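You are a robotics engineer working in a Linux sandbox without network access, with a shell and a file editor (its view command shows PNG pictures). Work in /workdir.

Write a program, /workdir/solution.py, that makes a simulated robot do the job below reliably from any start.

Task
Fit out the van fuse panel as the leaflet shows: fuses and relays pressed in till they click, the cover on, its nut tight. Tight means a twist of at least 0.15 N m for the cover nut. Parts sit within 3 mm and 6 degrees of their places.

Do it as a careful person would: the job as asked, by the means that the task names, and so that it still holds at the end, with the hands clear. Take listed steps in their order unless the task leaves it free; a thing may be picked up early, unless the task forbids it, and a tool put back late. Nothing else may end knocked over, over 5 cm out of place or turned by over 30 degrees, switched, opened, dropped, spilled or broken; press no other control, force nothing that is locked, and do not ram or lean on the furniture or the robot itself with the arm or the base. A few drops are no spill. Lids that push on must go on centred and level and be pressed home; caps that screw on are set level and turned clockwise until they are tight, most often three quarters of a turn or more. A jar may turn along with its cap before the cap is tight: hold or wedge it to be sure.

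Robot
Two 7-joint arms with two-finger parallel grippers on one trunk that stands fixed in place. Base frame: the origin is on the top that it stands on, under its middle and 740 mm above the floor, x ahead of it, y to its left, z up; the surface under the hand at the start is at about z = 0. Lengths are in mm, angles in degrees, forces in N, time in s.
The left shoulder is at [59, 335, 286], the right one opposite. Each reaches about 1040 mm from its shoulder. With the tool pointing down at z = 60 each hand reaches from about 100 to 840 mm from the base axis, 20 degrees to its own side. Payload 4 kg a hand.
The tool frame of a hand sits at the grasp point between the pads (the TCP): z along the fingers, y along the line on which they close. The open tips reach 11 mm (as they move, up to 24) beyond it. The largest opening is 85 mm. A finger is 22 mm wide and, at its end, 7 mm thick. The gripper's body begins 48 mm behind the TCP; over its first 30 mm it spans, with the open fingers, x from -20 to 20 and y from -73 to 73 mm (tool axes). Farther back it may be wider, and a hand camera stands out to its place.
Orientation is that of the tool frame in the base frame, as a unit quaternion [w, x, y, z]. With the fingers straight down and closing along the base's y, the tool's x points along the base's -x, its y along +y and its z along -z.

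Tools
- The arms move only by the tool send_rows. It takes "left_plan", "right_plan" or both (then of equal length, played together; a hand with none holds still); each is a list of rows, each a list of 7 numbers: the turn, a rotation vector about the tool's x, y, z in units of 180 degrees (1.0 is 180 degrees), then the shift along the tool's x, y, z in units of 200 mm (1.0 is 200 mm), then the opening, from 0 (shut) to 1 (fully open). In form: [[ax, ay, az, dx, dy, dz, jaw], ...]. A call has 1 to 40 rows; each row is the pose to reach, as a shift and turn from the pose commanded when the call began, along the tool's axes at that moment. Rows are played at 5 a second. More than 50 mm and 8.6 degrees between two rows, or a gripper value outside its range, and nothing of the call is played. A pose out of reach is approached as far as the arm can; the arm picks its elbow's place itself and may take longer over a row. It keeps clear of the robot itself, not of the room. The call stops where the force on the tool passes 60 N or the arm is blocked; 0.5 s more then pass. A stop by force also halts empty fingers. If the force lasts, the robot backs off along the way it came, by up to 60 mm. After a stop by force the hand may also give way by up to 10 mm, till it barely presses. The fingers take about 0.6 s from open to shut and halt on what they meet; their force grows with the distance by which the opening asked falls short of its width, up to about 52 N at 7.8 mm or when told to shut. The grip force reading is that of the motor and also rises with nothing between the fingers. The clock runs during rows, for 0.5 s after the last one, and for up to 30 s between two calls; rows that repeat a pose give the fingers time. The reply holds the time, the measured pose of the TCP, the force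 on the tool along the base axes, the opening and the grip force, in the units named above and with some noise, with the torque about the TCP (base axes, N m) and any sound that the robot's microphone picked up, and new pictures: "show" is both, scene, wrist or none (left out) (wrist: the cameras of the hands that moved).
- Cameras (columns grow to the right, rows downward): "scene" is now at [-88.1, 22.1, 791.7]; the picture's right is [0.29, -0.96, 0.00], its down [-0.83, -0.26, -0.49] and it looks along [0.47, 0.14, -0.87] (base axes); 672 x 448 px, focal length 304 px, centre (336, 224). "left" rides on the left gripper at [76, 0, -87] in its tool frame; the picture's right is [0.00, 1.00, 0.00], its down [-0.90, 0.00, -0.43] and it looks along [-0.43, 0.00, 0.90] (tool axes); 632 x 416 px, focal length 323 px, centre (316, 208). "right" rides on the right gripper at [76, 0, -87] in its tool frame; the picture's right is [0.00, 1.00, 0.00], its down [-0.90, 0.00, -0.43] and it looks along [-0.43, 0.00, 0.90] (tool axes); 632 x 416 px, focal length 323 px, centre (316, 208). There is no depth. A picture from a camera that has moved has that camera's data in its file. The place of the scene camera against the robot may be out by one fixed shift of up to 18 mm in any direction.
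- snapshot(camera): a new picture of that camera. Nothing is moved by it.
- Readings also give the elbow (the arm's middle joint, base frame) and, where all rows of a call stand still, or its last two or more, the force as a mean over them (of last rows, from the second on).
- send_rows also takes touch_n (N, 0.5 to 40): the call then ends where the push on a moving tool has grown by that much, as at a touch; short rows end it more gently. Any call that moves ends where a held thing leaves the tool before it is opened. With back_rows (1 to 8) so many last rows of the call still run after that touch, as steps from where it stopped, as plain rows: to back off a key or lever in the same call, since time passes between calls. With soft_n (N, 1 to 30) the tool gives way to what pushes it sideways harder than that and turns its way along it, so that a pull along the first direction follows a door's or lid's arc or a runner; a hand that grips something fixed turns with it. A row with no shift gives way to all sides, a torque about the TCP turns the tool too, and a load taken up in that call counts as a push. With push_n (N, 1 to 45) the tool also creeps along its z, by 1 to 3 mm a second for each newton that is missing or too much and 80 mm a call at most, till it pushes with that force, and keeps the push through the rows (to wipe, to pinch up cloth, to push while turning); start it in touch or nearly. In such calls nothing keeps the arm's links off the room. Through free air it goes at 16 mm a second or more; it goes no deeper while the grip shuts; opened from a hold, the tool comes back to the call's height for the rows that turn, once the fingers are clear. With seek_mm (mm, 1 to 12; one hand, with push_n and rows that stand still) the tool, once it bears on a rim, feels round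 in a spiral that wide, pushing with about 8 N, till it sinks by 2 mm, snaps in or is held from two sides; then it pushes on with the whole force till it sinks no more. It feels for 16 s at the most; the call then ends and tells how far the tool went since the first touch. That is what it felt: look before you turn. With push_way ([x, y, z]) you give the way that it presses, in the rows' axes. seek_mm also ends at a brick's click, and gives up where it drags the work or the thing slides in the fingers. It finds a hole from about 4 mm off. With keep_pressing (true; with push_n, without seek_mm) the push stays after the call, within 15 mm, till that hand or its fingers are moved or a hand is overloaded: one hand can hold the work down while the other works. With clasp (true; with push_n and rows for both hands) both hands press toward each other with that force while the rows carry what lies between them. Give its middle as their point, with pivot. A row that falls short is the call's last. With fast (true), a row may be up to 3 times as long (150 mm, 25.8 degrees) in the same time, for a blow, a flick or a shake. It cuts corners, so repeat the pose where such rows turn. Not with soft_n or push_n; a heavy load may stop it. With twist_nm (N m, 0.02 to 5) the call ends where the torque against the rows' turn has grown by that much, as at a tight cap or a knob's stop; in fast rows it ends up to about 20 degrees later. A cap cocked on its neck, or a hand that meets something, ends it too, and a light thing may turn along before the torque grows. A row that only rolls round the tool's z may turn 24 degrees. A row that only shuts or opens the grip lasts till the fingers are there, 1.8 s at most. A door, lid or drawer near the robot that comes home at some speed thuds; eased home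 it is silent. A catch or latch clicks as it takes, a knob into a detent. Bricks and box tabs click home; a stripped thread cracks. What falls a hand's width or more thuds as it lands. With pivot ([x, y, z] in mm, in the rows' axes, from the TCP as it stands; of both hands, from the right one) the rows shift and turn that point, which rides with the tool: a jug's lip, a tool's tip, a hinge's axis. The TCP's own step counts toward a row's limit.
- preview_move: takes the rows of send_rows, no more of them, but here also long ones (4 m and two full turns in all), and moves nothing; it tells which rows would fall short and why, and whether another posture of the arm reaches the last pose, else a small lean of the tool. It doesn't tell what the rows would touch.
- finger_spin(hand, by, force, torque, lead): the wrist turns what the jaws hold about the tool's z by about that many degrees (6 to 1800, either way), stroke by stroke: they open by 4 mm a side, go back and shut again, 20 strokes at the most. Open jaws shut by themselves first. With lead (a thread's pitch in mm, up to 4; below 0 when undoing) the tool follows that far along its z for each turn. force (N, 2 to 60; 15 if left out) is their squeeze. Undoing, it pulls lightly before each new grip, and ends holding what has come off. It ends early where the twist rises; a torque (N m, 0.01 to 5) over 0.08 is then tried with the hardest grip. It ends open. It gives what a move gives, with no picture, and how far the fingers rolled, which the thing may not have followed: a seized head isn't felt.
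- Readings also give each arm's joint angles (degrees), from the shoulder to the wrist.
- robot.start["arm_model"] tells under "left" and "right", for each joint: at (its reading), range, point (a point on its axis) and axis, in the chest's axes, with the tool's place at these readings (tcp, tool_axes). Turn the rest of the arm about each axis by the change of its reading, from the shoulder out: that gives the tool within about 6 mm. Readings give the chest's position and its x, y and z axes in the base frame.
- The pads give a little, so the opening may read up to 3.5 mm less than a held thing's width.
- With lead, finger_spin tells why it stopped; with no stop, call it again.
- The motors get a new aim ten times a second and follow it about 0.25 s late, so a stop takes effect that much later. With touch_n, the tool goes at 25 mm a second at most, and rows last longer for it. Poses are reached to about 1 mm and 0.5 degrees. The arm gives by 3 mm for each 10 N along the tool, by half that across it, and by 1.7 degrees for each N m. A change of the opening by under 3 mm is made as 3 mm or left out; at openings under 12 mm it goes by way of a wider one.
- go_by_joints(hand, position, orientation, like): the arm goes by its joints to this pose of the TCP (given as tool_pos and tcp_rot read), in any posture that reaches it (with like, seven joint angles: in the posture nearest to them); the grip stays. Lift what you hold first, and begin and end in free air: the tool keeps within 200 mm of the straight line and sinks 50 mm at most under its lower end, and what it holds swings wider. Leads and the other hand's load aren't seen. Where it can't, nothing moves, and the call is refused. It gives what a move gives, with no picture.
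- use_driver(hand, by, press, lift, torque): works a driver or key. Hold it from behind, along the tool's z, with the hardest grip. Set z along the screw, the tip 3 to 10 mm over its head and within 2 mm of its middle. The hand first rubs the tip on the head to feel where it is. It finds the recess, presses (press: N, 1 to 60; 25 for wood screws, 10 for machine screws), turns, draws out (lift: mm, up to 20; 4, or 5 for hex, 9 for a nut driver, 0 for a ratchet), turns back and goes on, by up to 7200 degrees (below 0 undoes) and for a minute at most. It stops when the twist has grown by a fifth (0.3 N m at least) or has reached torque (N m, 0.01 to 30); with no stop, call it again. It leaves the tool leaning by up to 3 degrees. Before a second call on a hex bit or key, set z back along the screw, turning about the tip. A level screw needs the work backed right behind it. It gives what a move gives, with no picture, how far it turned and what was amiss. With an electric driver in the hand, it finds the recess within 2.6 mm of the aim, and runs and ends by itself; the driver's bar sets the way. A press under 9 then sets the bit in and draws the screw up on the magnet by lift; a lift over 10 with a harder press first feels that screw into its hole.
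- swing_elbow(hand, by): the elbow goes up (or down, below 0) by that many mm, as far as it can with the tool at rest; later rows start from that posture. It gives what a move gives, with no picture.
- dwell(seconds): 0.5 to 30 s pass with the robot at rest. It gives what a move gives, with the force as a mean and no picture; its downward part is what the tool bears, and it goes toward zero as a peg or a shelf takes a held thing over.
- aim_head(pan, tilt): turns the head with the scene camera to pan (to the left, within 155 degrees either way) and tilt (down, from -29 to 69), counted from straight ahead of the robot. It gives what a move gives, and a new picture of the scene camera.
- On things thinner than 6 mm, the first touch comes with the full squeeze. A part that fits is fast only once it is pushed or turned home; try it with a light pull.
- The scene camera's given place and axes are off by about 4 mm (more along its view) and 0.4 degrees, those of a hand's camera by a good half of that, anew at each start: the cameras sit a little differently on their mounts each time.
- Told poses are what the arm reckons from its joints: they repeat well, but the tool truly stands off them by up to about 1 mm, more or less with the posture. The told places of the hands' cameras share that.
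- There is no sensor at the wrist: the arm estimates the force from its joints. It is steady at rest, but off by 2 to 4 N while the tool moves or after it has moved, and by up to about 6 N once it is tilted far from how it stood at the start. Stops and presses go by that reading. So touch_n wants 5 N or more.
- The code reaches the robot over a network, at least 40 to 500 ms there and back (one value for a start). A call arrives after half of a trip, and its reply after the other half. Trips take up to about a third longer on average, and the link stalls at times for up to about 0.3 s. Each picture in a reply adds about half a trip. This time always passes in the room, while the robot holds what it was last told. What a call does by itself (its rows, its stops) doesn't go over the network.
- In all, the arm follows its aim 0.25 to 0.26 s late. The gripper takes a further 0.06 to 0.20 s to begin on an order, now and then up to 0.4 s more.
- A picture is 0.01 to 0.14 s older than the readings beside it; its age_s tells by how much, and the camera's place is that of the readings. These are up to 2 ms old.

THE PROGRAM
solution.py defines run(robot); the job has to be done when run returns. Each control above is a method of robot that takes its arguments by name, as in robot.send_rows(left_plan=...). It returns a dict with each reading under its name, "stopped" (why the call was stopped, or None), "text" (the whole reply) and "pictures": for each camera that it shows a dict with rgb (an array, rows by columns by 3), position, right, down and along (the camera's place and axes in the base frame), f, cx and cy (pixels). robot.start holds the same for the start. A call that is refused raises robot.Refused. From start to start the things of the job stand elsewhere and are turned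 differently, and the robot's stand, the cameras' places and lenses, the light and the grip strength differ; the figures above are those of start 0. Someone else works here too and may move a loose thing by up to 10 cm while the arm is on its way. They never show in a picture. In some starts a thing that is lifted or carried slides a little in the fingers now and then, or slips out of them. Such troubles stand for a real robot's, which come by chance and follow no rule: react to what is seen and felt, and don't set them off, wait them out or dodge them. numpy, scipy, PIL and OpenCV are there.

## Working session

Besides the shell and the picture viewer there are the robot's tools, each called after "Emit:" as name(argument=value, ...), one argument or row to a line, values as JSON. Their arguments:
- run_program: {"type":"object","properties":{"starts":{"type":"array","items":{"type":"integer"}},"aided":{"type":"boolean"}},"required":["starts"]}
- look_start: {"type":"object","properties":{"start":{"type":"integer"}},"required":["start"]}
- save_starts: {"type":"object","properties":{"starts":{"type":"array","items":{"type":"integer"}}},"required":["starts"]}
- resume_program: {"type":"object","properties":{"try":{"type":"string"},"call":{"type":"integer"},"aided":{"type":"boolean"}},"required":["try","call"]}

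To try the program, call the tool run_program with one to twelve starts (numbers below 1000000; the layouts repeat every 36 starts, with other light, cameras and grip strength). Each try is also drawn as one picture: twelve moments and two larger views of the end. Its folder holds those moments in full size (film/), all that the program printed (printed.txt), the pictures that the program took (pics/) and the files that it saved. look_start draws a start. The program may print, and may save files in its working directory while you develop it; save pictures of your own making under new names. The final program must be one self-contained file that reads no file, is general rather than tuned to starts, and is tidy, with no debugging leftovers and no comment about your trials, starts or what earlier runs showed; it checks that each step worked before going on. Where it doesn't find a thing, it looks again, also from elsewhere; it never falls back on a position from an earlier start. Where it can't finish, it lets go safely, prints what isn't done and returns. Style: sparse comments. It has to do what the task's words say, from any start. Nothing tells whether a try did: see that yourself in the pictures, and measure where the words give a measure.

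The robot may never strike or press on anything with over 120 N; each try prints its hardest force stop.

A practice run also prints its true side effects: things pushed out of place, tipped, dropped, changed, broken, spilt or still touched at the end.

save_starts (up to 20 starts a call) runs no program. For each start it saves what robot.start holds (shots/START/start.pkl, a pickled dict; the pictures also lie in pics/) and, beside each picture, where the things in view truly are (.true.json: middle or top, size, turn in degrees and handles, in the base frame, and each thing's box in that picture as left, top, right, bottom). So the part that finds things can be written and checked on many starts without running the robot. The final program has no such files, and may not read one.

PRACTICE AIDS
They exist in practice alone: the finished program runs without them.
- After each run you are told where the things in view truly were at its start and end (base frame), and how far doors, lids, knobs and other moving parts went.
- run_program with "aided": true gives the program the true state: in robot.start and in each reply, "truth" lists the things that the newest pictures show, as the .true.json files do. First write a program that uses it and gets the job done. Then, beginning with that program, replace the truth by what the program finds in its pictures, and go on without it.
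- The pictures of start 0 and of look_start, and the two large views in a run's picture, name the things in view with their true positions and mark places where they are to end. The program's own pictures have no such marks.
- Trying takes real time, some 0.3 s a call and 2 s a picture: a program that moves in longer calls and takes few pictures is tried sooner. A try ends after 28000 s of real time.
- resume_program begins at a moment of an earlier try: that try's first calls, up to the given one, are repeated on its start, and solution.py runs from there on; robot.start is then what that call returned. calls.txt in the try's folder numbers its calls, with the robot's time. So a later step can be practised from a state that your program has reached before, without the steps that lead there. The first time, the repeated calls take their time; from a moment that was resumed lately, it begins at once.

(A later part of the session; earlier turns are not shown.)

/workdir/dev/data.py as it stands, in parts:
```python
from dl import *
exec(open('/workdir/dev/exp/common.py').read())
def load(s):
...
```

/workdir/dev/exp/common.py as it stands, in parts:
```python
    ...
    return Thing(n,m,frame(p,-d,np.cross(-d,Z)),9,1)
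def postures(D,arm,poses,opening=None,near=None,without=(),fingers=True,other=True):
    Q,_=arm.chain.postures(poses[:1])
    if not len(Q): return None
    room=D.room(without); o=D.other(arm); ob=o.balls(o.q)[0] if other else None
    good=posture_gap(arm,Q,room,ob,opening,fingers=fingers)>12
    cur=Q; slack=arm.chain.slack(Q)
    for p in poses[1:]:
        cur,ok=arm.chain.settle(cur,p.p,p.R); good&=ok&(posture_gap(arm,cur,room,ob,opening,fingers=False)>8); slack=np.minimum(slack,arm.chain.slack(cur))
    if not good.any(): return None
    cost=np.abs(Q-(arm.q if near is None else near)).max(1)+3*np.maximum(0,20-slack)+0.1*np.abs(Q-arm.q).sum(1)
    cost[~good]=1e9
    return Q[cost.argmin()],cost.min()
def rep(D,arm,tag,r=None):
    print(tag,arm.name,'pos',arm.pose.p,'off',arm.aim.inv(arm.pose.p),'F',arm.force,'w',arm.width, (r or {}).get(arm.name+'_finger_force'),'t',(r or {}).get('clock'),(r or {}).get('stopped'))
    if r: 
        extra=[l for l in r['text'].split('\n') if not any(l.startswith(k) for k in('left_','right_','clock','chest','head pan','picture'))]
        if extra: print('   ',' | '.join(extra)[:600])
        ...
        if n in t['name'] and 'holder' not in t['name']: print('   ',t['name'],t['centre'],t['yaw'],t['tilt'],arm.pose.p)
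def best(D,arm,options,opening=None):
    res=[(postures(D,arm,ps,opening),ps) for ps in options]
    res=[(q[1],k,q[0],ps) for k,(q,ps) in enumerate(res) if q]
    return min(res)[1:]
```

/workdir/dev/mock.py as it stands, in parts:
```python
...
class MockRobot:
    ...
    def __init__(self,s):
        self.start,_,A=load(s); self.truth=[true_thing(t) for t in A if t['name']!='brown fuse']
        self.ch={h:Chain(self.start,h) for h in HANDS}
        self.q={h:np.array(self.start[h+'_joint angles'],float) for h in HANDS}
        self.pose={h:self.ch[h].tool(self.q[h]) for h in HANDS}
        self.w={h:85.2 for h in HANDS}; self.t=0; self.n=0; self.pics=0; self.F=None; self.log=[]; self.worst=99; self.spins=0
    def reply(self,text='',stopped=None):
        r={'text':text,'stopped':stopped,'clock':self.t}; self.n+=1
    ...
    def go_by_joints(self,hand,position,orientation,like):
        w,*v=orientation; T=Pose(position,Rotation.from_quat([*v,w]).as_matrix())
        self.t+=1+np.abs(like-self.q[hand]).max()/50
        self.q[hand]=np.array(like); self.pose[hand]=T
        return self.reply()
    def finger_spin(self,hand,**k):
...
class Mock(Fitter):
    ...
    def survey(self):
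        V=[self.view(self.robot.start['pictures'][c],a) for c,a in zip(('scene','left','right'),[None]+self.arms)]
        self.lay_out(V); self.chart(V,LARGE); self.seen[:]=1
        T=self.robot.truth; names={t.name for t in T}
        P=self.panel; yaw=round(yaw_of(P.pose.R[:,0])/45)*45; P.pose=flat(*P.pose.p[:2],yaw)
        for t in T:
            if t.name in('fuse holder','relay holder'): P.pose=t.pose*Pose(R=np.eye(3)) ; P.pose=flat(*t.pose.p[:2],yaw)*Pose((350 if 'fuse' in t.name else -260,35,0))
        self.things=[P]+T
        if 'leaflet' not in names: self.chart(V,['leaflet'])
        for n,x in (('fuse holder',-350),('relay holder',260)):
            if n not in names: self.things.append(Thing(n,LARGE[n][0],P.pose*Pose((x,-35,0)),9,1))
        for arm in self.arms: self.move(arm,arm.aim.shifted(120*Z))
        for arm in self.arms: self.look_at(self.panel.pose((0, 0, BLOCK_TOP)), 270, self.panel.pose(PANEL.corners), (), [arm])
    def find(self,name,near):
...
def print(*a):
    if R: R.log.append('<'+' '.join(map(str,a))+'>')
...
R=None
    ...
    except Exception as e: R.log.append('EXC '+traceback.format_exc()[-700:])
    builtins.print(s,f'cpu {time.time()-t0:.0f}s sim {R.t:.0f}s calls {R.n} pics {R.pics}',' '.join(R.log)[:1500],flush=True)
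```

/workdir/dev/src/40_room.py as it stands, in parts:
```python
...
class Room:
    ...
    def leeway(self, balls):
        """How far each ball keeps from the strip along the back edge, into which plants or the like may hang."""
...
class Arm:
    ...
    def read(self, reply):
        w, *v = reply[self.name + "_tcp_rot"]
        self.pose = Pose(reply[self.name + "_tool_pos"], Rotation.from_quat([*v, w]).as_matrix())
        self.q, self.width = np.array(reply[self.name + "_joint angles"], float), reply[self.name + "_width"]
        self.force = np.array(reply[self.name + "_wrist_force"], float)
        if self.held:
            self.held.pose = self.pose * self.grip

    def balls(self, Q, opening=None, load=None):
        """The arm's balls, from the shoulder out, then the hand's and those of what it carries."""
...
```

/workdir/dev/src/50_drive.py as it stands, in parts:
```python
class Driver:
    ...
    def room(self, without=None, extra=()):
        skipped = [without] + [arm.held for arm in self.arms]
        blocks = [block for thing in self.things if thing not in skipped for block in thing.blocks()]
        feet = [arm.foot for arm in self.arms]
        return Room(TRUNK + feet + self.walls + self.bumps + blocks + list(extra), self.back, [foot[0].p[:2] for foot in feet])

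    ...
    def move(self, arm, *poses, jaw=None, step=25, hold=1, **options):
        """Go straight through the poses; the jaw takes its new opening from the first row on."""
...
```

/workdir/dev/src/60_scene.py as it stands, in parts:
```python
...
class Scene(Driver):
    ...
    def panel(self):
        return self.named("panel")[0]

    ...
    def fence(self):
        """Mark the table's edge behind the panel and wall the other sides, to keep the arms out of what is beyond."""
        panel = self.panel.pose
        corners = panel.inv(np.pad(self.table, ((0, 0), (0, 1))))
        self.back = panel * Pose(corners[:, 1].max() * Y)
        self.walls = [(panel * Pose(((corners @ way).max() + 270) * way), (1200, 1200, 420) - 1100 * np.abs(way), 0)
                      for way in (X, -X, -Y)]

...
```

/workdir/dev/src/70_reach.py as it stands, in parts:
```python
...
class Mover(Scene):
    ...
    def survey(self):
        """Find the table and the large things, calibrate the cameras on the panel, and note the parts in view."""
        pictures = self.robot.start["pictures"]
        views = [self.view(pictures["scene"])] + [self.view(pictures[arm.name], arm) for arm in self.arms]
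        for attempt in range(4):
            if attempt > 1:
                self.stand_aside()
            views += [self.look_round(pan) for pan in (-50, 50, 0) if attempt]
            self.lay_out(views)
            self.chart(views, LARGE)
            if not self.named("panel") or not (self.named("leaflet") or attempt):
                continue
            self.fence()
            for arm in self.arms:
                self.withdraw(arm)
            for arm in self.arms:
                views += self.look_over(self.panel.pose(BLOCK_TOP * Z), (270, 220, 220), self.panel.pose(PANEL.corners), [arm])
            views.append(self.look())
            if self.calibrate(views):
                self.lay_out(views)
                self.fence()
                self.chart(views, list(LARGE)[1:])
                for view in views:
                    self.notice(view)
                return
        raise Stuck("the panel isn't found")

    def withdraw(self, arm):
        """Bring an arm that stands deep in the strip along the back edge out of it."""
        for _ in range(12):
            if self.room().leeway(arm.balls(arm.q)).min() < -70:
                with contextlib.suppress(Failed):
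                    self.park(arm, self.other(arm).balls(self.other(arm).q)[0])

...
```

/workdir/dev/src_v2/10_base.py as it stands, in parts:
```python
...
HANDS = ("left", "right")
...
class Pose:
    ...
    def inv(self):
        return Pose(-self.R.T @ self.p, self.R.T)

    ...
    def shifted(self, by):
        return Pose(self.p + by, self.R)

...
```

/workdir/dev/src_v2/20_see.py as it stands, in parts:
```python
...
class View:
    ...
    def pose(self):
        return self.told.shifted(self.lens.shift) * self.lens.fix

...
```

```bash
cd /workdir/dev && export OMP_NUM_THREADS=1 OPENBLAS_NUM_THREADS=1 && python3 - <<'E'
s=open('mock.py').read()
s=s.replace("        for arm in self.arms: self.move(arm,arm.aim.shifted(120*Z))\n","        self.fence()\n        for arm in self.arms: self.withdraw(arm)\n")
s=s.replace("""        self.q[hand]=np.array(like); self.pose[hand]=T
""","""        arm=self.F.arms[HANDS.index(hand)]; b=arm.balls(like)[0]; lee=self.F.room().leeway(b)
        if lee.min()<0:
            self.exposed+=1
            if lee.min()<self.deep[0]: self.deep=(round(lee.min()),hand[0],int(lee.argmin()),self.F.panel.pose.inv(b[lee.argmin(),:3]).round(),self.n)
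            if VERB: builtins.print(hand,round(lee.min()),lee.argmin(),self.F.panel.pose.inv(b[lee.argmin(),:3]).round(),self.F.panel.pose.inv(b[[8,14,18],:3]).round().tolist())
        self.q[hand]=np.array(like); self.pose[hand]=T
""")
s=s.replace("self.spins=0\n","self.spins=0; self.exposed=0; self.deep=(0,)\n",1)
s=s.replace("calls {R.n} pics {R.pics}'","calls {R.n} pics {R.pics} exposed {R.exposed} deep {R.deep}'")
s=s.replace("R=None\n","R=None; VERB=len(sys.argv)>2\n")
open('mock.py','w').write(s)
s=open('exp/common.py').read()
s=s[:s.index('def postures')]+s[s.index('def rep('):s.index('def best(')]
open('exp/common.py','w').write(s)
E
python3 mock.py '[32]' v | awk 'NR%4==0 || /cpu/' | cut -c1-700
```

```text
right -572 29 [-168.  872.  336.] [[-52.0, 534.0, 545.0], [-149.0, 831.0, 580.0], [-153.0, 827.0, 510.0]]
right -548 29 [-168.  848.  356.] [[-33.0, 522.0, 571.0], [-133.0, 819.0, 599.0], [-140.0, 812.0, 531.0]]
right -532 14 [-118.  806.  617.] [[-13.0, 510.0, 595.0], [-118.0, 806.0, 617.0], [-127.0, 796.0, 549.0]]
right -518 14 [-104.  792.  632.] [[9.0, 498.0, 616.0], [-104.0, 792.0, 632.0], [-115.0, 778.0, 565.0]]
right -502 14 [-91. 776. 646.] [[32.0, 487.0, 634.0], [-91.0, 776.0, 646.0], [-104.0, 760.0, 580.0]]
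right -486 14 [-79. 760. 658.] [[54.0, 476.0, 650.0], [-79.0, 760.0, 658.0], [-93.0, 742.0, 593.0]]
right -470 14 [-67. 744. 669.] [[77.0, 465.0, 664.0], [-67.0, 744.0, 669.0], [-82.0, 723.0, 605.0]]
right -452 14 [-56. 726. 680.] [[101.0, 454.0, 675.0], [-56.0, 726.0, 680.0], [-71.0, 703.0, 616.0]]
right -434 14 [-45. 708. 690.] [[125.0, 444.0, 685.0], [-45.0, 708.0, 690.0], [-60.0, 683.0, 627.0]]
right -415 14 [-34. 689. 699.] [[150.0, 434.0, 693.0], [-34.0, 689.0, 699.0], [-48.0, 662.0, 636.0]]
right -395 14 [-22. 669. 707.] [[174.0, 424.0, 699.0], [-22.0, 669.0, 707.0], [-36.0, 641.0, 645.0]]
right -375 14 [-10. 649. 715.] [[199.0, 415.0, 703.0], [-10.0, 649.0, 715.0], [-23.0, 620.0, 653.0]]
right -354 14 [  2. 628. 722.] [[224.0, 405.0, 706.0], [2.0, 628.0, 722.0], [-9.0, 598.0, 660.0]]
right -332 14 [ 16. 606. 728.] [[249.0, 397.0, 707.0], [16.0, 606.0, 728.0], [6.0, 577.0, 666.0]]
right -310 14 [ 30. 583. 733.] [[275.0, 388.0, 706.0], [30.0, 583.0, 733.0], [21.0, 555.0, 671.0]]
right -287 14 [ 44. 561. 738.] [[300.0, 380.0, 703.0], [44.0, 561.0, 738.0], [38.0, 533.0, 674.0]]
right -263 14 [ 61. 537. 741.] [[325.0, 373.0, 699.0], [61.0, 537.0, 741.0], [55.0, 510.0, 677.0]]
right -239 14 [ 78. 513. 742.] [[351.0, 365.0, 693.0], [78.0, 513.0, 742.0], [74.0, 488.0, 678.0]]
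right -214 14 [ 96. 488. 743.] [[377.0, 358.0, 685.0], [96.0, 488.0, 743.0], [93.0, 466.0, 677.0]]
right -169 24 [ 83. 473. 581.] [[402.0, 352.0, 675.0], [116.0, 463.0, 741.0], [114.0, 444.0, 674.0]]
right -131 24 [ 99. 452. 578.] [[428.0, 346.0, 663.0], [137.0, 438.0, 737.0], [136.0, 423.0, 669.0]]
right -88 20 [ 82. 400. 518.] [[454.0, 340.0, 649.0], [159.0, 412.0, 731.0], [159.0, 401.0, 662.0]]
right -74 7 [446. 346. 580.] [[481.0, 335.0, 632.0], [184.0, 386.0, 721.0], [184.0, 380.0, 652.0]]
right -78 6 [423. 356. 507.] [[505.0, 331.0, 613.0], [208.0, 361.0, 710.0], [207.0, 361.0, 640.0]]
right -78 6 [423. 356. 507.] [[505.0, 331.0, 613.0], [208.0, 361.0, 710.0], [207.0, 361.0, 640.0]]
right -78 6 [423. 356. 507.] [[505.0, 331.0, 613.0], [208.0, 361.0, 710.0], [207.0, 361.0, 640.0]]
right -76 6 [420. 354. 508.] [[502.0, 328.0, 615.0], [204.0, 353.0, 714.0], [202.0, 354.0, 644.0]]
right -69 6 [413. 350. 513.] [[491.0, 322.0, 622.0], [194.0, 328.0, 724.0], [185.0, 335.0, 656.0]]
right -58 7 [446. 330. 577.] [[481.0, 316.0, 628.0], [185.0, 306.0, 733.0], [171.0, 315.0, 666.0]]
right -55 7 [438. 326. 581.] [[471.0, 312.0, 633.0], [177.0, 285.0, 740.0], [157.0, 297.0, 674.0]]
right -62 32 [ 83. 375. 506.] [[462.0, 308.0, 638.0], [169.0, 266.0, 746.0], [145.0, 279.0, 682.0]]
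right -59 32 [ 58. 363. 519.] [[450.0, 306.0, 645.0], [160.0, 250.0, 751.0], [131.0, 264.0, 689.0]]
right -49 7 [410. 321. 597.] [[438.0, 305.0, 651.0], [150.0, 236.0, 756.0], [116.0, 250.0, 697.0]]
right -42 8 [425. 305. 657.] [[425.0, 305.0, 657.0], [141.0, 222.0, 761.0], [103.0, 236.0, 705.0]]
right -43 8 [413. 306. 663.] [[413.0, 306.0, 663.0], [132.0, 210.0, 766.0], [90.0, 222.0, 713.0]]
right -56 8 [401. 329. 673.] [[401.0, 329.0, 673.0], [117.0, 225.0, 761.0], [76.0, 231.0, 706.0]]
right -48 8 [381. 357. 683.] [[381.0, 357.0, 683.0], [95.0, 243.0, 748.0], [56.0, 241.0, 690.0]]
right -33 8 [355. 380. 692.] [[355.0, 380.0, 692.0], [70.0, 253.0, 728.0], [35.0, 243.0, 669.0]]
right -7 8 [324. 396. 700.] [[324.0, 396.0, 700.0], [43.0, 253.0, 702.0], [14.0, 237.0, 641.0]]
right -4 12 [ 94. 288. 665.] [[265.0, 401.0, 706.0], [6.0, 233.0, 644.0], [-13.0, 210.0, 582.0]]
right -5 11 [101. 289. 647.] [[223.0, 386.0, 706.0], [-9.0, 206.0, 594.0], [-20.0, 180.0, 530.0]]
right -5 11 [113. 309. 637.] [[238.0, 394.0, 706.0], [0.0, 236.0, 576.0], [-16.0, 207.0, 515.0]]
right -12 12 [106. 307. 638.] [[279.0, 400.0, 705.0], [16.0, 262.0, 603.0], [-7.0, 234.0, 544.0]]
right -15 13 [ 88. 295. 639.] [[325.0, 388.0, 699.0], [39.0, 278.0, 627.0], [7.0, 253.0, 571.0]]
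right -21 8 [353. 368. 692.] [[353.0, 368.0, 692.0], [56.0, 280.0, 640.0], [19.0, 260.0, 585.0]]
right -32 8 [375. 341. 684.] [[375.0, 341.0, 684.0], [70.0, 276.0, 647.0], [28.0, 261.0, 593.0]]
right -35 8 [390. 309. 673.] [[390.0, 309.0, 673.0], [79.0, 267.0, 651.0], [35.0, 258.0, 598.0]]
right -36 8 [403. 299. 666.] [[403.0, 299.0, 666.0], [90.0, 267.0, 656.0], [49.0, 263.0, 600.0]]
right -35 8 [416. 298. 660.] [[416.0, 298.0, 660.0], [102.0, 272.0, 663.0], [66.0, 270.0, 603.0]]
right -41 7 [401. 315. 599.] [[428.0, 298.0, 654.0], [114.0, 278.0, 668.0], [83.0, 278.0, 606.0]]
right -47 32 [ 29. 351. 422.] [[439.0, 299.0, 649.0], [126.0, 283.0, 674.0], [99.0, 285.0, 610.0]]
right -60 32 [ 60. 364. 423.] [[450.0, 300.0, 643.0], [138.0, 289.0, 679.0], [116.0, 293.0, 613.0]]
right -52 32 [ 90. 375. 424.] [[461.0, 302.0, 637.0], [150.0, 296.0, 684.0], [133.0, 301.0, 616.0]]
right -50 7 [439. 322. 580.] [[472.0, 307.0, 631.0], [163.0, 309.0, 691.0], [150.0, 314.0, 623.0]]
right -61 6 [409. 345. 515.] [[485.0, 315.0, 625.0], [179.0, 327.0, 699.0], [171.0, 331.0, 630.0]]
right -74 6 [418. 352. 510.] [[498.0, 325.0, 617.0], [198.0, 349.0, 706.0], [195.0, 350.0, 637.0]]
right -74 6 [418. 352. 510.] [[498.0, 325.0, 617.0], [197.0, 348.0, 706.0], [194.0, 350.0, 637.0]]
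right -60 6 [409. 345. 515.] [[484.0, 315.0, 625.0], [179.0, 327.0, 699.0], [171.0, 330.0, 630.0]]
right -50 7 [439. 322. 580.] [[472.0, 307.0, 631.0], [163.0, 309.0, 691.0], [150.0, 314.0, 623.0]]
right -49 32 [ 93. 376. 424.] [[462.0, 302.0, 637.0], [151.0, 296.0, 684.0], [135.0, 302.0, 617.0]]
right -61 32 [ 63. 365. 423.] [[451.0, 300.0, 642.0], [139.0, 290.0, 679.0], [118.0, 294.0, 613.0]]
right -49 32 [ 33. 352. 422.] [[440.0, 299.0, 648.0], [127.0, 284.0, 674.0], [101.0, 286.0, 610.0]]
right -42 7 [402. 315. 599.] [[429.0, 298.0, 654.0], [115.0, 278.0, 669.0], [84.0, 279.0, 607.0]]
right -35 8 [417. 298. 659.] [[417.0, 298.0, 659.0], [104.0, 273.0, 663.0], [68.0, 271.0, 604.0]]
right -36 8 [404. 299. 665.] [[404.0, 299.0, 665.0], [92.0, 268.0, 657.0], [51.0, 263.0, 601.0]]
right -49 8 [397. 324. 673.] [[397.0, 324.0, 673.0], [85.0, 281.0, 667.0], [45.0, 272.0, 611.0]]
right -48 8 [382. 355. 683.] [[382.0, 355.0, 683.0], [72.0, 298.0, 679.0], [34.0, 285.0, 622.0]]
right -39 8 [359. 381. 691.] [[359.0, 381.0, 691.0], [52.0, 311.0, 685.0], [17.0, 294.0, 628.0]]
right -50 13 [ 77. 330. 689.] [[329.0, 400.0, 698.0], [26.0, 316.0, 687.0], [-6.0, 297.0, 629.0]]
right -47 13 [ 45. 327. 687.] [[293.0, 408.0, 704.0], [-6.0, 311.0, 684.0], [-33.0, 291.0, 623.0]]
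right -45 12 [ 63. 329. 686.] [[258.0, 402.0, 706.0], [-36.0, 294.0, 676.0], [-59.0, 274.0, 614.0]]
right -47 11 [ 87. 334. 681.] [[241.0, 393.0, 706.0], [-51.0, 285.0, 658.0], [-70.0, 263.0, 595.0]]
right -40 11 [ 73. 323. 663.] [[224.0, 379.0, 706.0], [-62.0, 277.0, 625.0], [-77.0, 251.0, 562.0]]
right -24 11 [ 62. 308. 642.] [[209.0, 358.0, 704.0], [-69.0, 266.0, 588.0], [-80.0, 237.0, 526.0]]
right -14 10 [103. 296. 643.] [[200.0, 324.0, 698.0], [-66.0, 252.0, 546.0], [-76.0, 220.0, 485.0]]
right -1 8 [132. 288. 677.] [[132.0, 288.0, 677.0], [-116.0, 150.0, 541.0], [-116.0, 131.0, 474.0]]
right -21 9 [ 94. 295. 663.] [[145.0, 322.0, 688.0], [-111.0, 187.0, 564.0], [-114.0, 165.0, 498.0]]
right -22 9 [112. 324. 674.] [[164.0, 350.0, 696.0], [-100.0, 220.0, 586.0], [-106.0, 195.0, 521.0]]
right -41 10 [ 90. 327. 667.] [[189.0, 373.0, 702.0], [-83.0, 249.0, 606.0], [-94.0, 222.0, 543.0]]
right -42 11 [ 71. 326. 663.] [[219.0, 389.0, 706.0], [-61.0, 273.0, 625.0], [-77.0, 245.0, 563.0]]
right -41 12 [ 63. 325. 664.] [[254.0, 397.0, 706.0], [-35.0, 291.0, 642.0], [-55.0, 264.0, 581.0]]
right -37 13 [ 46. 317. 664.] [[292.0, 396.0, 704.0], [-4.0, 302.0, 656.0], [-30.0, 277.0, 596.0]]
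right -36 13 [ 79. 316. 670.] [[331.0, 382.0, 698.0], [28.0, 304.0, 665.0], [-3.0, 283.0, 607.0]]
right -25 8 [360. 362. 690.] [[360.0, 362.0, 690.0], [53.0, 298.0, 667.0], [18.0, 281.0, 610.0]]
right -39 8 [383. 337. 681.] [[383.0, 337.0, 681.0], [73.0, 287.0, 665.0], [35.0, 275.0, 608.0]]
right -44 8 [400. 307. 669.] [[400.0, 307.0, 669.0], [88.0, 272.0, 658.0], [47.0, 265.0, 602.0]]
right -37 8 [416. 300. 661.] [[416.0, 300.0, 661.0], [102.0, 275.0, 664.0], [65.0, 273.0, 605.0]]
right -44 7 [403. 317. 599.] [[430.0, 301.0, 654.0], [116.0, 285.0, 673.0], [84.0, 285.0, 611.0]]
right -47 7 [414. 319. 594.] [[442.0, 303.0, 648.0], [129.0, 294.0, 680.0], [102.0, 296.0, 616.0]]
right -57 33 [ 68. 357. 459.] [[454.0, 306.0, 643.0], [142.0, 304.0, 687.0], [119.0, 306.0, 621.0]]
right -53 7 [433. 325. 584.] [[464.0, 310.0, 637.0], [155.0, 314.0, 693.0], [137.0, 317.0, 626.0]]
right -56 7 [442. 328. 579.] [[475.0, 314.0, 631.0], [168.0, 325.0, 698.0], [154.0, 327.0, 630.0]]
right -66 6 [411. 349. 514.] [[488.0, 320.0, 624.0], [184.0, 339.0, 703.0], [176.0, 341.0, 634.0]]
right -76 6 [419. 354. 509.] [[500.0, 328.0, 616.0], [201.0, 355.0, 708.0], [199.0, 355.0, 639.0]]
right -75 6 [418. 353. 510.] [[498.0, 326.0, 617.0], [198.0, 352.0, 707.0], [194.0, 353.0, 638.0]]
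right -63 6 [409. 348. 515.] [[485.0, 319.0, 625.0], [181.0, 336.0, 702.0], [172.0, 338.0, 634.0]]
right -56 7 [440. 328. 580.] [[473.0, 313.0, 632.0], [166.0, 323.0, 697.0], [151.0, 325.0, 629.0]]
right -52 7 [431. 324. 585.] [[463.0, 309.0, 638.0], [153.0, 313.0, 692.0], [134.0, 315.0, 625.0]]
right -55 33 [ 63. 355. 458.] [[452.0, 306.0, 644.0], [140.0, 302.0, 686.0], [116.0, 304.0, 620.0]]
right -47 7 [412. 319. 595.] [[440.0, 303.0, 649.0], [127.0, 293.0, 679.0], [99.0, 294.0, 615.0]]
right -42 7 [401. 317. 600.] [[428.0, 301.0, 655.0], [114.0, 283.0, 671.0], [81.0, 283.0, 610.0]]
right -36 8 [413. 299. 662.] [[413.0, 299.0, 662.0], [100.0, 273.0, 662.0], [62.0, 271.0, 604.0]]
right -45 8 [401. 308. 668.] [[401.0, 308.0, 668.0], [90.0, 265.0, 652.0], [52.0, 261.0, 594.0]]
right -49 8 [390. 340. 678.] [[390.0, 340.0, 678.0], [90.0, 254.0, 635.0], [64.0, 255.0, 571.0]]
right -49 8 [374. 371. 687.] [[374.0, 371.0, 687.0], [90.0, 247.0, 628.0], [66.0, 248.0, 563.0]]
right -41 8 [350. 396. 694.] [[350.0, 396.0, 694.0], [89.0, 236.0, 622.0], [64.0, 235.0, 557.0]]
right -21 8 [318. 412. 700.] [[318.0, 412.0, 700.0], [88.0, 218.0, 611.0], [63.0, 215.0, 547.0]]
right -2 8 [283. 415. 704.] [[283.0, 415.0, 704.0], [92.0, 190.0, 596.0], [66.0, 185.0, 532.0]]
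right -21 8 [114. 294. 673.] [[114.0, 294.0, 673.0], [-74.0, 90.0, 525.0], [-76.0, 80.0, 456.0]]
right -13 8 [129. 325. 684.] [[129.0, 325.0, 684.0], [-75.0, 126.0, 550.0], [-79.0, 112.0, 482.0]]
right -23 9 [107. 313. 670.] [[151.0, 351.0, 693.0], [-69.0, 161.0, 574.0], [-76.0, 144.0, 507.0]]
right -25 10 [ 93. 307. 663.] [[178.0, 374.0, 700.0], [-58.0, 194.0, 597.0], [-68.0, 175.0, 530.0]]
right -16 11 [ 78. 300. 658.] [[211.0, 389.0, 705.0], [-41.0, 224.0, 617.0], [-55.0, 204.0, 552.0]]
right -13 12 [ 73. 297. 658.] [[250.0, 397.0, 707.0], [-18.0, 249.0, 634.0], [-37.0, 229.0, 570.0]]
right -12 12 [106. 308. 667.] [[292.0, 394.0, 704.0], [10.0, 267.0, 648.0], [-14.0, 249.0, 585.0]]
right -13 13 [ 90. 293. 663.] [[335.0, 378.0, 697.0], [40.0, 277.0, 656.0], [11.0, 261.0, 595.0]]
right -27 8 [364. 358. 689.] [[364.0, 358.0, 689.0], [61.0, 277.0, 657.0], [29.0, 265.0, 597.0]]
right -42 8 [387. 333. 678.] [[387.0, 333.0, 678.0], [79.0, 273.0, 655.0], [44.0, 265.0, 596.0]]
right -49 8 [404. 312. 668.] [[404.0, 312.0, 668.0], [93.0, 269.0, 654.0], [57.0, 266.0, 594.0]]
right -48 8 [419. 311. 662.] [[419.0, 311.0, 662.0], [106.0, 279.0, 664.0], [75.0, 278.0, 602.0]]
right -51 7 [406. 326. 600.] [[433.0, 312.0, 655.0], [119.0, 289.0, 672.0], [92.0, 290.0, 608.0]]
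right -55 7 [416. 327. 595.] [[445.0, 313.0, 649.0], [132.0, 299.0, 680.0], [109.0, 301.0, 614.0]]
right -60 33 [ 82. 368. 456.] [[457.0, 315.0, 643.0], [146.0, 309.0, 687.0], [127.0, 312.0, 620.0]]
right -59 7 [436. 331. 584.] [[469.0, 317.0, 636.0], [160.0, 320.0, 693.0], [145.0, 323.0, 626.0]]
right -62 7 [446. 334. 578.] [[481.0, 321.0, 629.0], [174.0, 332.0, 699.0], [164.0, 335.0, 631.0]]
right -74 6 [415. 353. 512.] [[494.0, 326.0, 620.0], [192.0, 348.0, 706.0], [188.0, 349.0, 636.0]]
right -77 6 [420. 355. 509.] [[501.0, 329.0, 616.0], [202.0, 356.0, 708.0], [200.0, 356.0, 639.0]]
right -67 6 [411. 351. 515.] [[487.0, 324.0, 625.0], [183.0, 340.0, 702.0], [176.0, 342.0, 633.0]]
right -61 7 [441. 333. 581.] [[474.0, 320.0, 633.0], [166.0, 326.0, 696.0], [154.0, 329.0, 628.0]]
right -59 7 [431. 331. 587.] [[462.0, 317.0, 640.0], [152.0, 314.0, 690.0], [136.0, 317.0, 622.0]]
right -62 33 [ 68. 362. 454.] [[450.0, 315.0, 647.0], [138.0, 303.0, 682.0], [118.0, 306.0, 616.0]]
right -56 7 [410. 328. 598.] [[438.0, 314.0, 653.0], [125.0, 293.0, 675.0], [100.0, 295.0, 610.0]]
right -51 8 [425. 314. 659.] [[425.0, 314.0, 659.0], [112.0, 283.0, 666.0], [83.0, 284.0, 603.0]]
right -51 8 [410. 314. 666.] [[410.0, 314.0, 666.0], [99.0, 273.0, 657.0], [65.0, 271.0, 596.0]]
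right -49 8 [397. 323. 673.] [[397.0, 323.0, 673.0], [88.0, 271.0, 651.0], [53.0, 265.0, 592.0]]
right -48 8 [382. 354. 683.] [[382.0, 354.0, 683.0], [75.0, 291.0, 655.0], [45.0, 277.0, 594.0]]
right -38 8 [359. 380. 691.] [[359.0, 380.0, 691.0], [56.0, 307.0, 653.0], [33.0, 284.0, 591.0]]
right -48 13 [ 82. 328. 654.] [[329.0, 399.0, 698.0], [31.0, 315.0, 645.0], [17.0, 285.0, 584.0]]
right -49 13 [ 51. 328. 643.] [[293.0, 407.0, 704.0], [2.0, 314.0, 630.0], [-3.0, 278.0, 571.0]]
right -53 12 [ 72. 337. 644.] [[260.0, 402.0, 706.0], [-25.0, 306.0, 613.0], [-22.0, 268.0, 555.0]]
right -58 11 [ 79. 342. 645.] [[227.0, 387.0, 706.0], [-53.0, 304.0, 591.0], [-49.0, 264.0, 534.0]]
right -44 11 [ 51. 328. 630.] [[196.0, 365.0, 703.0], [-79.0, 299.0, 567.0], [-74.0, 258.0, 511.0]]
right -37 10 [ 72. 319. 640.] [[170.0, 337.0, 696.0], [-100.0, 291.0, 543.0], [-95.0, 250.0, 486.0]]
right -26 9 [ 97. 300. 653.] [[150.0, 305.0, 686.0], [-116.0, 280.0, 521.0], [-112.0, 241.0, 464.0]]
right -5 9 [116. 282. 663.] [[160.0, 316.0, 691.0], [-64.0, 145.0, 551.0], [-52.0, 127.0, 485.0]]
right -9 10 [ 98. 291. 656.] [[183.0, 355.0, 700.0], [-51.0, 182.0, 581.0], [-40.0, 160.0, 516.0]]
right -3 11 [ 82. 287. 651.] [[210.0, 380.0, 705.0], [-33.0, 208.0, 603.0], [-24.0, 183.0, 539.0]]
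right -6 11 [111. 305. 662.] [[244.0, 396.0, 707.0], [-8.0, 228.0, 623.0], [-2.0, 203.0, 559.0]]
right -3 12 [111. 292. 661.] [[283.0, 401.0, 705.0], [22.0, 239.0, 639.0], [25.0, 215.0, 574.0]]
right -25 8 [348. 382. 694.] [[348.0, 382.0, 694.0], [73.0, 236.0, 650.0], [71.0, 218.0, 583.0]]
right -43 8 [375. 360. 686.] [[375.0, 360.0, 686.0], [94.0, 224.0, 647.0], [90.0, 211.0, 579.0]]
right -53 8 [396. 333. 675.] [[396.0, 333.0, 675.0], [110.0, 208.0, 638.0], [104.0, 201.0, 569.0]]
right -52 8 [414. 315. 665.] [[414.0, 315.0, 665.0], [119.0, 208.0, 638.0], [113.0, 206.0, 569.0]]
right -57 7 [416. 329. 595.] [[445.0, 315.0, 649.0], [138.0, 253.0, 667.0], [132.0, 255.0, 598.0]]
right -60 7 [435. 332. 585.] [[467.0, 319.0, 637.0], [158.0, 289.0, 686.0], [154.0, 292.0, 616.0]]
right -63 7 [446. 335. 578.] [[481.0, 322.0, 629.0], [174.0, 313.0, 696.0], [171.0, 315.0, 626.0]]
right -73 6 [415. 353. 512.] [[493.0, 326.0, 621.0], [190.0, 337.0, 704.0], [189.0, 338.0, 634.0]]
right -77 6 [419. 355. 510.] [[499.0, 329.0, 617.0], [199.0, 351.0, 707.0], [198.0, 352.0, 638.0]]
right -66 7 [449. 337. 576.] [[484.0, 325.0, 627.0], [179.0, 326.0, 701.0], [177.0, 329.0, 631.0]]
right -63 7 [437. 335. 584.] [[470.0, 322.0, 636.0], [161.0, 304.0, 693.0], [158.0, 307.0, 623.0]]
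right -61 7 [421. 333. 593.] [[451.0, 320.0, 647.0], [142.0, 278.0, 681.0], [138.0, 281.0, 611.0]]
right -58 7 [408. 333. 600.] [[435.0, 320.0, 655.0], [127.0, 257.0, 669.0], [123.0, 259.0, 600.0]]
right -57 8 [404. 322. 670.] [[404.0, 322.0, 670.0], [107.0, 221.0, 646.0], [102.0, 219.0, 577.0]]
right -50 8 [390. 340. 678.] [[390.0, 340.0, 678.0], [105.0, 213.0, 640.0], [99.0, 209.0, 571.0]]
right -51 8 [375. 372. 686.] [[375.0, 372.0, 686.0], [107.0, 214.0, 639.0], [98.0, 211.0, 570.0]]
right -44 8 [351. 397. 694.] [[351.0, 397.0, 694.0], [106.0, 209.0, 633.0], [95.0, 206.0, 564.0]]
right -23 8 [319. 413. 700.] [[319.0, 413.0, 700.0], [105.0, 197.0, 622.0], [91.0, 194.0, 554.0]]
right -3 8 [284. 416. 704.] [[284.0, 416.0, 704.0], [107.0, 175.0, 606.0], [90.0, 172.0, 539.0]]
right -1 9 [123. 296. 683.] [[163.0, 343.0, 695.0], [-40.0, 110.0, 634.0], [-37.0, 91.0, 568.0]]
right -3 11 [104. 287. 730.] [[231.0, 393.0, 706.0], [-10.0, 195.0, 750.0], [-12.0, 167.0, 687.0]]
right -16 8 [345. 375. 695.] [[345.0, 375.0, 695.0], [116.0, 235.0, 859.0], [104.0, 205.0, 797.0]]
right -33 8 [371. 352. 686.] [[371.0, 352.0, 686.0], [156.0, 221.0, 874.0], [142.0, 192.0, 812.0]]
right -42 8 [391. 324. 676.] [[391.0, 324.0, 676.0], [189.0, 196.0, 881.0], [174.0, 172.0, 818.0]]
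right -54 8 [417. 317. 664.] [[417.0, 317.0, 664.0], [185.0, 215.0, 850.0], [169.0, 199.0, 785.0]]
right -59 7 [420. 331. 594.] [[449.0, 318.0, 648.0], [184.0, 260.0, 807.0], [170.0, 254.0, 739.0]]
right -63 7 [444. 335. 579.] [[478.0, 322.0, 631.0], [192.0, 311.0, 761.0], [184.0, 309.0, 692.0]]
right -70 6 [413. 352. 514.] [[490.0, 325.0, 623.0], [198.0, 333.0, 739.0], [194.0, 333.0, 670.0]]
right -78 6 [423. 356. 507.] [[505.0, 331.0, 613.0], [208.0, 361.0, 710.0], [207.0, 361.0, 640.0]]
right -68 6 [411. 353. 515.] [[488.0, 326.0, 625.0], [184.0, 332.0, 703.0], [182.0, 334.0, 633.0]]
right -64 7 [440. 336. 582.] [[474.0, 323.0, 634.0], [165.0, 310.0, 695.0], [163.0, 312.0, 625.0]]
right -62 7 [427. 334. 590.] [[458.0, 321.0, 643.0], [149.0, 288.0, 685.0], [145.0, 290.0, 616.0]]
right -61 7 [411. 333. 599.] [[439.0, 320.0, 653.0], [131.0, 262.0, 672.0], [126.0, 264.0, 603.0]]
right -58 8 [413. 321. 666.] [[413.0, 321.0, 666.0], [112.0, 230.0, 652.0], [107.0, 229.0, 583.0]]
right -57 8 [397. 338. 675.] [[397.0, 338.0, 675.0], [101.0, 235.0, 648.0], [96.0, 228.0, 579.0]]
right -54 8 [379. 368. 685.] [[379.0, 368.0, 685.0], [85.0, 263.0, 648.0], [81.0, 246.0, 581.0]]
right -41 8 [353. 391. 693.] [[353.0, 391.0, 693.0], [62.0, 286.0, 640.0], [60.0, 260.0, 576.0]]
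right -37 13 [ 84. 317. 637.] [[322.0, 406.0, 700.0], [35.0, 300.0, 625.0], [35.0, 268.0, 563.0]]
right -43 13 [ 55. 322. 619.] [[286.0, 410.0, 704.0], [8.0, 306.0, 602.0], [8.0, 268.0, 544.0]]
right -49 12 [ 75. 333. 620.] [[252.0, 400.0, 706.0], [-16.0, 302.0, 576.0], [-15.0, 262.0, 520.0]]
right -44 11 [ 87. 330. 622.] [[223.0, 377.0, 706.0], [-35.0, 291.0, 548.0], [-35.0, 249.0, 492.0]]
right -19 11 [ 73. 303. 605.] [[204.0, 341.0, 701.0], [-44.0, 272.0, 521.0], [-49.0, 233.0, 464.0]]
right -8 10 [ 96. 290. 653.] [[183.0, 348.0, 699.0], [-57.0, 191.0, 571.0], [-36.0, 158.0, 513.0]]
right -15 10 [107. 313. 662.] [[199.0, 368.0, 703.0], [-54.0, 220.0, 591.0], [-34.0, 184.0, 535.0]]
right -31 11 [ 82. 315. 658.] [[225.0, 388.0, 706.0], [-45.0, 254.0, 616.0], [-28.0, 216.0, 560.0]]
right -35 12 [ 66. 319. 661.] [[253.0, 398.0, 706.0], [-31.0, 282.0, 638.0], [-16.0, 243.0, 582.0]]
right -45 12 [ 89. 335. 673.] [[284.0, 401.0, 705.0], [-11.0, 305.0, 658.0], [1.0, 265.0, 602.0]]
right -53 13 [ 65. 333. 681.] [[319.0, 394.0, 700.0], [14.0, 322.0, 677.0], [22.0, 283.0, 621.0]]
right -56 14 [ 39. 330. 692.] [[350.0, 377.0, 694.0], [39.0, 330.0, 692.0], [45.0, 292.0, 634.0]]
right -55 14 [ 62. 329. 703.] [[375.0, 353.0, 685.0], [62.0, 329.0, 703.0], [65.0, 293.0, 643.0]]
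right -48 14 [ 79. 322. 709.] [[392.0, 327.0, 676.0], [79.0, 322.0, 709.0], [81.0, 289.0, 648.0]]
right -60 8 [422. 323. 663.] [[422.0, 323.0, 663.0], [112.0, 328.0, 712.0], [112.0, 305.0, 647.0]]
right -64 7 [420. 335. 594.] [[449.0, 323.0, 649.0], [142.0, 336.0, 713.0], [142.0, 321.0, 646.0]]
right -65 7 [437. 337. 584.] [[469.0, 324.0, 637.0], [165.0, 343.0, 713.0], [164.0, 334.0, 644.0]]
right -68 6 [410. 353. 516.] [[487.0, 326.0, 626.0], [185.0, 351.0, 712.0], [185.0, 346.0, 643.0]]
right -77 6 [418. 355. 510.] [[498.0, 329.0, 618.0], [199.0, 357.0, 711.0], [199.0, 355.0, 641.0]]
right -66 7 [445. 338. 579.] [[479.0, 325.0, 631.0], [176.0, 348.0, 713.0], [175.0, 341.0, 643.0]]
right -64 7 [429. 336. 589.] [[460.0, 323.0, 643.0], [154.0, 340.0, 713.0], [154.0, 327.0, 645.0]]
right -62 7 [410. 335. 599.] [[438.0, 323.0, 655.0], [129.0, 332.0, 713.0], [129.0, 314.0, 646.0]]
right -62 8 [409. 325. 669.] [[409.0, 325.0, 669.0], [97.0, 325.0, 711.0], [98.0, 298.0, 647.0]]
right -67 8 [396. 357. 678.] [[396.0, 357.0, 678.0], [85.0, 318.0, 700.0], [87.0, 295.0, 635.0]]
right -64 8 [376. 385. 687.] [[376.0, 385.0, 687.0], [72.0, 304.0, 687.0], [74.0, 286.0, 620.0]]
right -50 8 [348. 406. 694.] [[348.0, 406.0, 694.0], [60.0, 281.0, 671.0], [61.0, 268.0, 602.0]]
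right -22 8 [314. 417. 700.] [[314.0, 417.0, 700.0], [54.0, 249.0, 650.0], [52.0, 241.0, 581.0]]
right -2 8 [279. 415. 705.] [[279.0, 415.0, 705.0], [57.0, 207.0, 625.0], [51.0, 204.0, 556.0]]
right -6 11 [112. 310. 671.] [[250.0, 398.0, 707.0], [-11.0, 235.0, 639.0], [-4.0, 215.0, 573.0]]
right -21 12 [100. 311. 677.] [[285.0, 403.0, 705.0], [4.0, 267.0, 662.0], [10.0, 245.0, 597.0]]
right -28 13 [ 74. 308. 685.] [[319.0, 398.0, 700.0], [24.0, 291.0, 682.0], [28.0, 267.0, 617.0]]
right -34 14 [ 46. 308. 698.] [[351.0, 384.0, 693.0], [46.0, 308.0, 698.0], [49.0, 282.0, 634.0]]
right -49 8 [379. 363. 685.] [[379.0, 363.0, 685.0], [69.0, 316.0, 710.0], [69.0, 289.0, 646.0]]
right -59 8 [400. 336. 674.] [[400.0, 336.0, 674.0], [90.0, 316.0, 719.0], [88.0, 290.0, 655.0]]
right -55 8 [417. 318. 664.] [[417.0, 318.0, 664.0], [108.0, 316.0, 723.0], [106.0, 292.0, 658.0]]
right -60 7 [418. 332. 595.] [[447.0, 318.0, 649.0], [141.0, 328.0, 721.0], [139.0, 312.0, 653.0]]
right -62 7 [434. 334. 586.] [[466.0, 320.0, 638.0], [162.0, 337.0, 718.0], [160.0, 327.0, 650.0]]
right -65 7 [448. 337. 577.] [[483.0, 324.0, 628.0], [182.0, 346.0, 715.0], [180.0, 341.0, 646.0]]
right -78 6 [421. 356. 508.] [[503.0, 330.0, 614.0], [205.0, 360.0, 710.0], [205.0, 359.0, 641.0]]
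right -68 6 [411. 352. 515.] [[488.0, 325.0, 624.0], [188.0, 350.0, 714.0], [187.0, 345.0, 645.0]]
right -63 7 [439. 334. 583.] [[472.0, 321.0, 635.0], [169.0, 340.0, 717.0], [167.0, 331.0, 648.0]]
right -60 7 [423. 332. 592.] [[453.0, 319.0, 646.0], [148.0, 330.0, 720.0], [146.0, 317.0, 652.0]]
right -55 8 [427. 317. 659.] [[427.0, 317.0, 659.0], [118.0, 320.0, 722.0], [116.0, 298.0, 656.0]]
right -64 8 [408. 327. 669.] [[408.0, 327.0, 669.0], [98.0, 314.0, 721.0], [96.0, 288.0, 656.0]]
right -68 8 [395. 359. 678.] [[395.0, 359.0, 678.0], [87.0, 308.0, 710.0], [86.0, 286.0, 644.0]]
right -65 8 [375. 387. 687.] [[375.0, 387.0, 687.0], [74.0, 295.0, 695.0], [73.0, 278.0, 628.0]]
right -52 8 [347. 409. 694.] [[347.0, 409.0, 694.0], [64.0, 273.0, 677.0], [62.0, 262.0, 609.0]]
right -25 8 [313. 419. 700.] [[313.0, 419.0, 700.0], [58.0, 241.0, 655.0], [53.0, 235.0, 586.0]]
right -4 8 [278. 417. 705.] [[278.0, 417.0, 705.0], [64.0, 200.0, 629.0], [54.0, 198.0, 560.0]]
right -19 10 [101. 305. 640.] [[187.0, 353.0, 700.0], [-49.0, 225.0, 536.0], [-23.0, 205.0, 475.0]]
right -29 11 [ 81. 313. 621.] [[210.0, 378.0, 705.0], [-34.0, 259.0, 547.0], [-8.0, 235.0, 487.0]]
right -38 12 [ 73. 322. 607.] [[241.0, 395.0, 706.0], [-14.0, 288.0, 556.0], [14.0, 262.0, 498.0]]
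right -45 13 [ 58. 325. 587.] [[278.0, 401.0, 705.0], [13.0, 311.0, 563.0], [40.0, 283.0, 505.0]]
right -52 14 [ 45. 326. 565.] [[320.0, 394.0, 700.0], [45.0, 326.0, 565.0], [71.0, 297.0, 508.0]]
right -57 14 [ 69. 331. 562.] [[351.0, 377.0, 693.0], [69.0, 331.0, 562.0], [95.0, 302.0, 505.0]]
right -52 14 [ 90. 331. 557.] [[376.0, 353.0, 685.0], [90.0, 331.0, 557.0], [116.0, 302.0, 499.0]]
right -45 8 [394. 323. 674.] [[394.0, 323.0, 674.0], [106.0, 327.0, 548.0], [133.0, 299.0, 490.0]]
right -34 8 [408. 297. 663.] [[408.0, 297.0, 663.0], [118.0, 319.0, 543.0], [144.0, 293.0, 483.0]]
right -22 7 [404. 294. 593.] [[430.0, 274.0, 647.0], [132.0, 302.0, 550.0], [152.0, 284.0, 486.0]]
right -14 6 [387. 300. 516.] [[451.0, 249.0, 625.0], [147.0, 282.0, 555.0], [160.0, 273.0, 487.0]]
right -4 5 [378. 301. 424.] [[501.0, 196.0, 560.0], [188.0, 229.0, 574.0], [183.0, 244.0, 506.0]]
right -22 6 [428. 300. 486.] [[511.0, 249.0, 581.0], [202.0, 270.0, 634.0], [197.0, 279.0, 565.0]]
right -46 6 [428. 324. 495.] [[512.0, 284.0, 595.0], [207.0, 305.0, 668.0], [204.0, 310.0, 599.0]]
right -66 6 [425. 344. 502.] [[509.0, 313.0, 606.0], [209.0, 339.0, 695.0], [207.0, 341.0, 626.0]]
right -78 6 [423. 356. 507.] [[505.0, 331.0, 613.0], [208.0, 361.0, 710.0], [207.0, 361.0, 640.0]]
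32 cpu 35s sim 1468s calls 1243 pics 31 exposed 1004 deep (-589, 'r', 29, array([-167.,  889.,  320.]), 0) p p p p p p p p p p p p p | yel p L29/t0/w14 m150 iR12 p | gre p L29/t0/w14 m150 iR13 p | yel L55/t30/w14 m150 p iR35 p | ora p L33/t0/w14 m150 iR22 p | red p L40/t15/w14 m150 iR12 | blu L55/t30/w14 m150 p iR35 p | rel p L29/t0/w14 m150 iR15 p | rel p R40/t0/w14 m150 iL36 | cov R0/t0/w14 iR8 p | nut L0/t0/w14 iL6 p sweep150 p p
```

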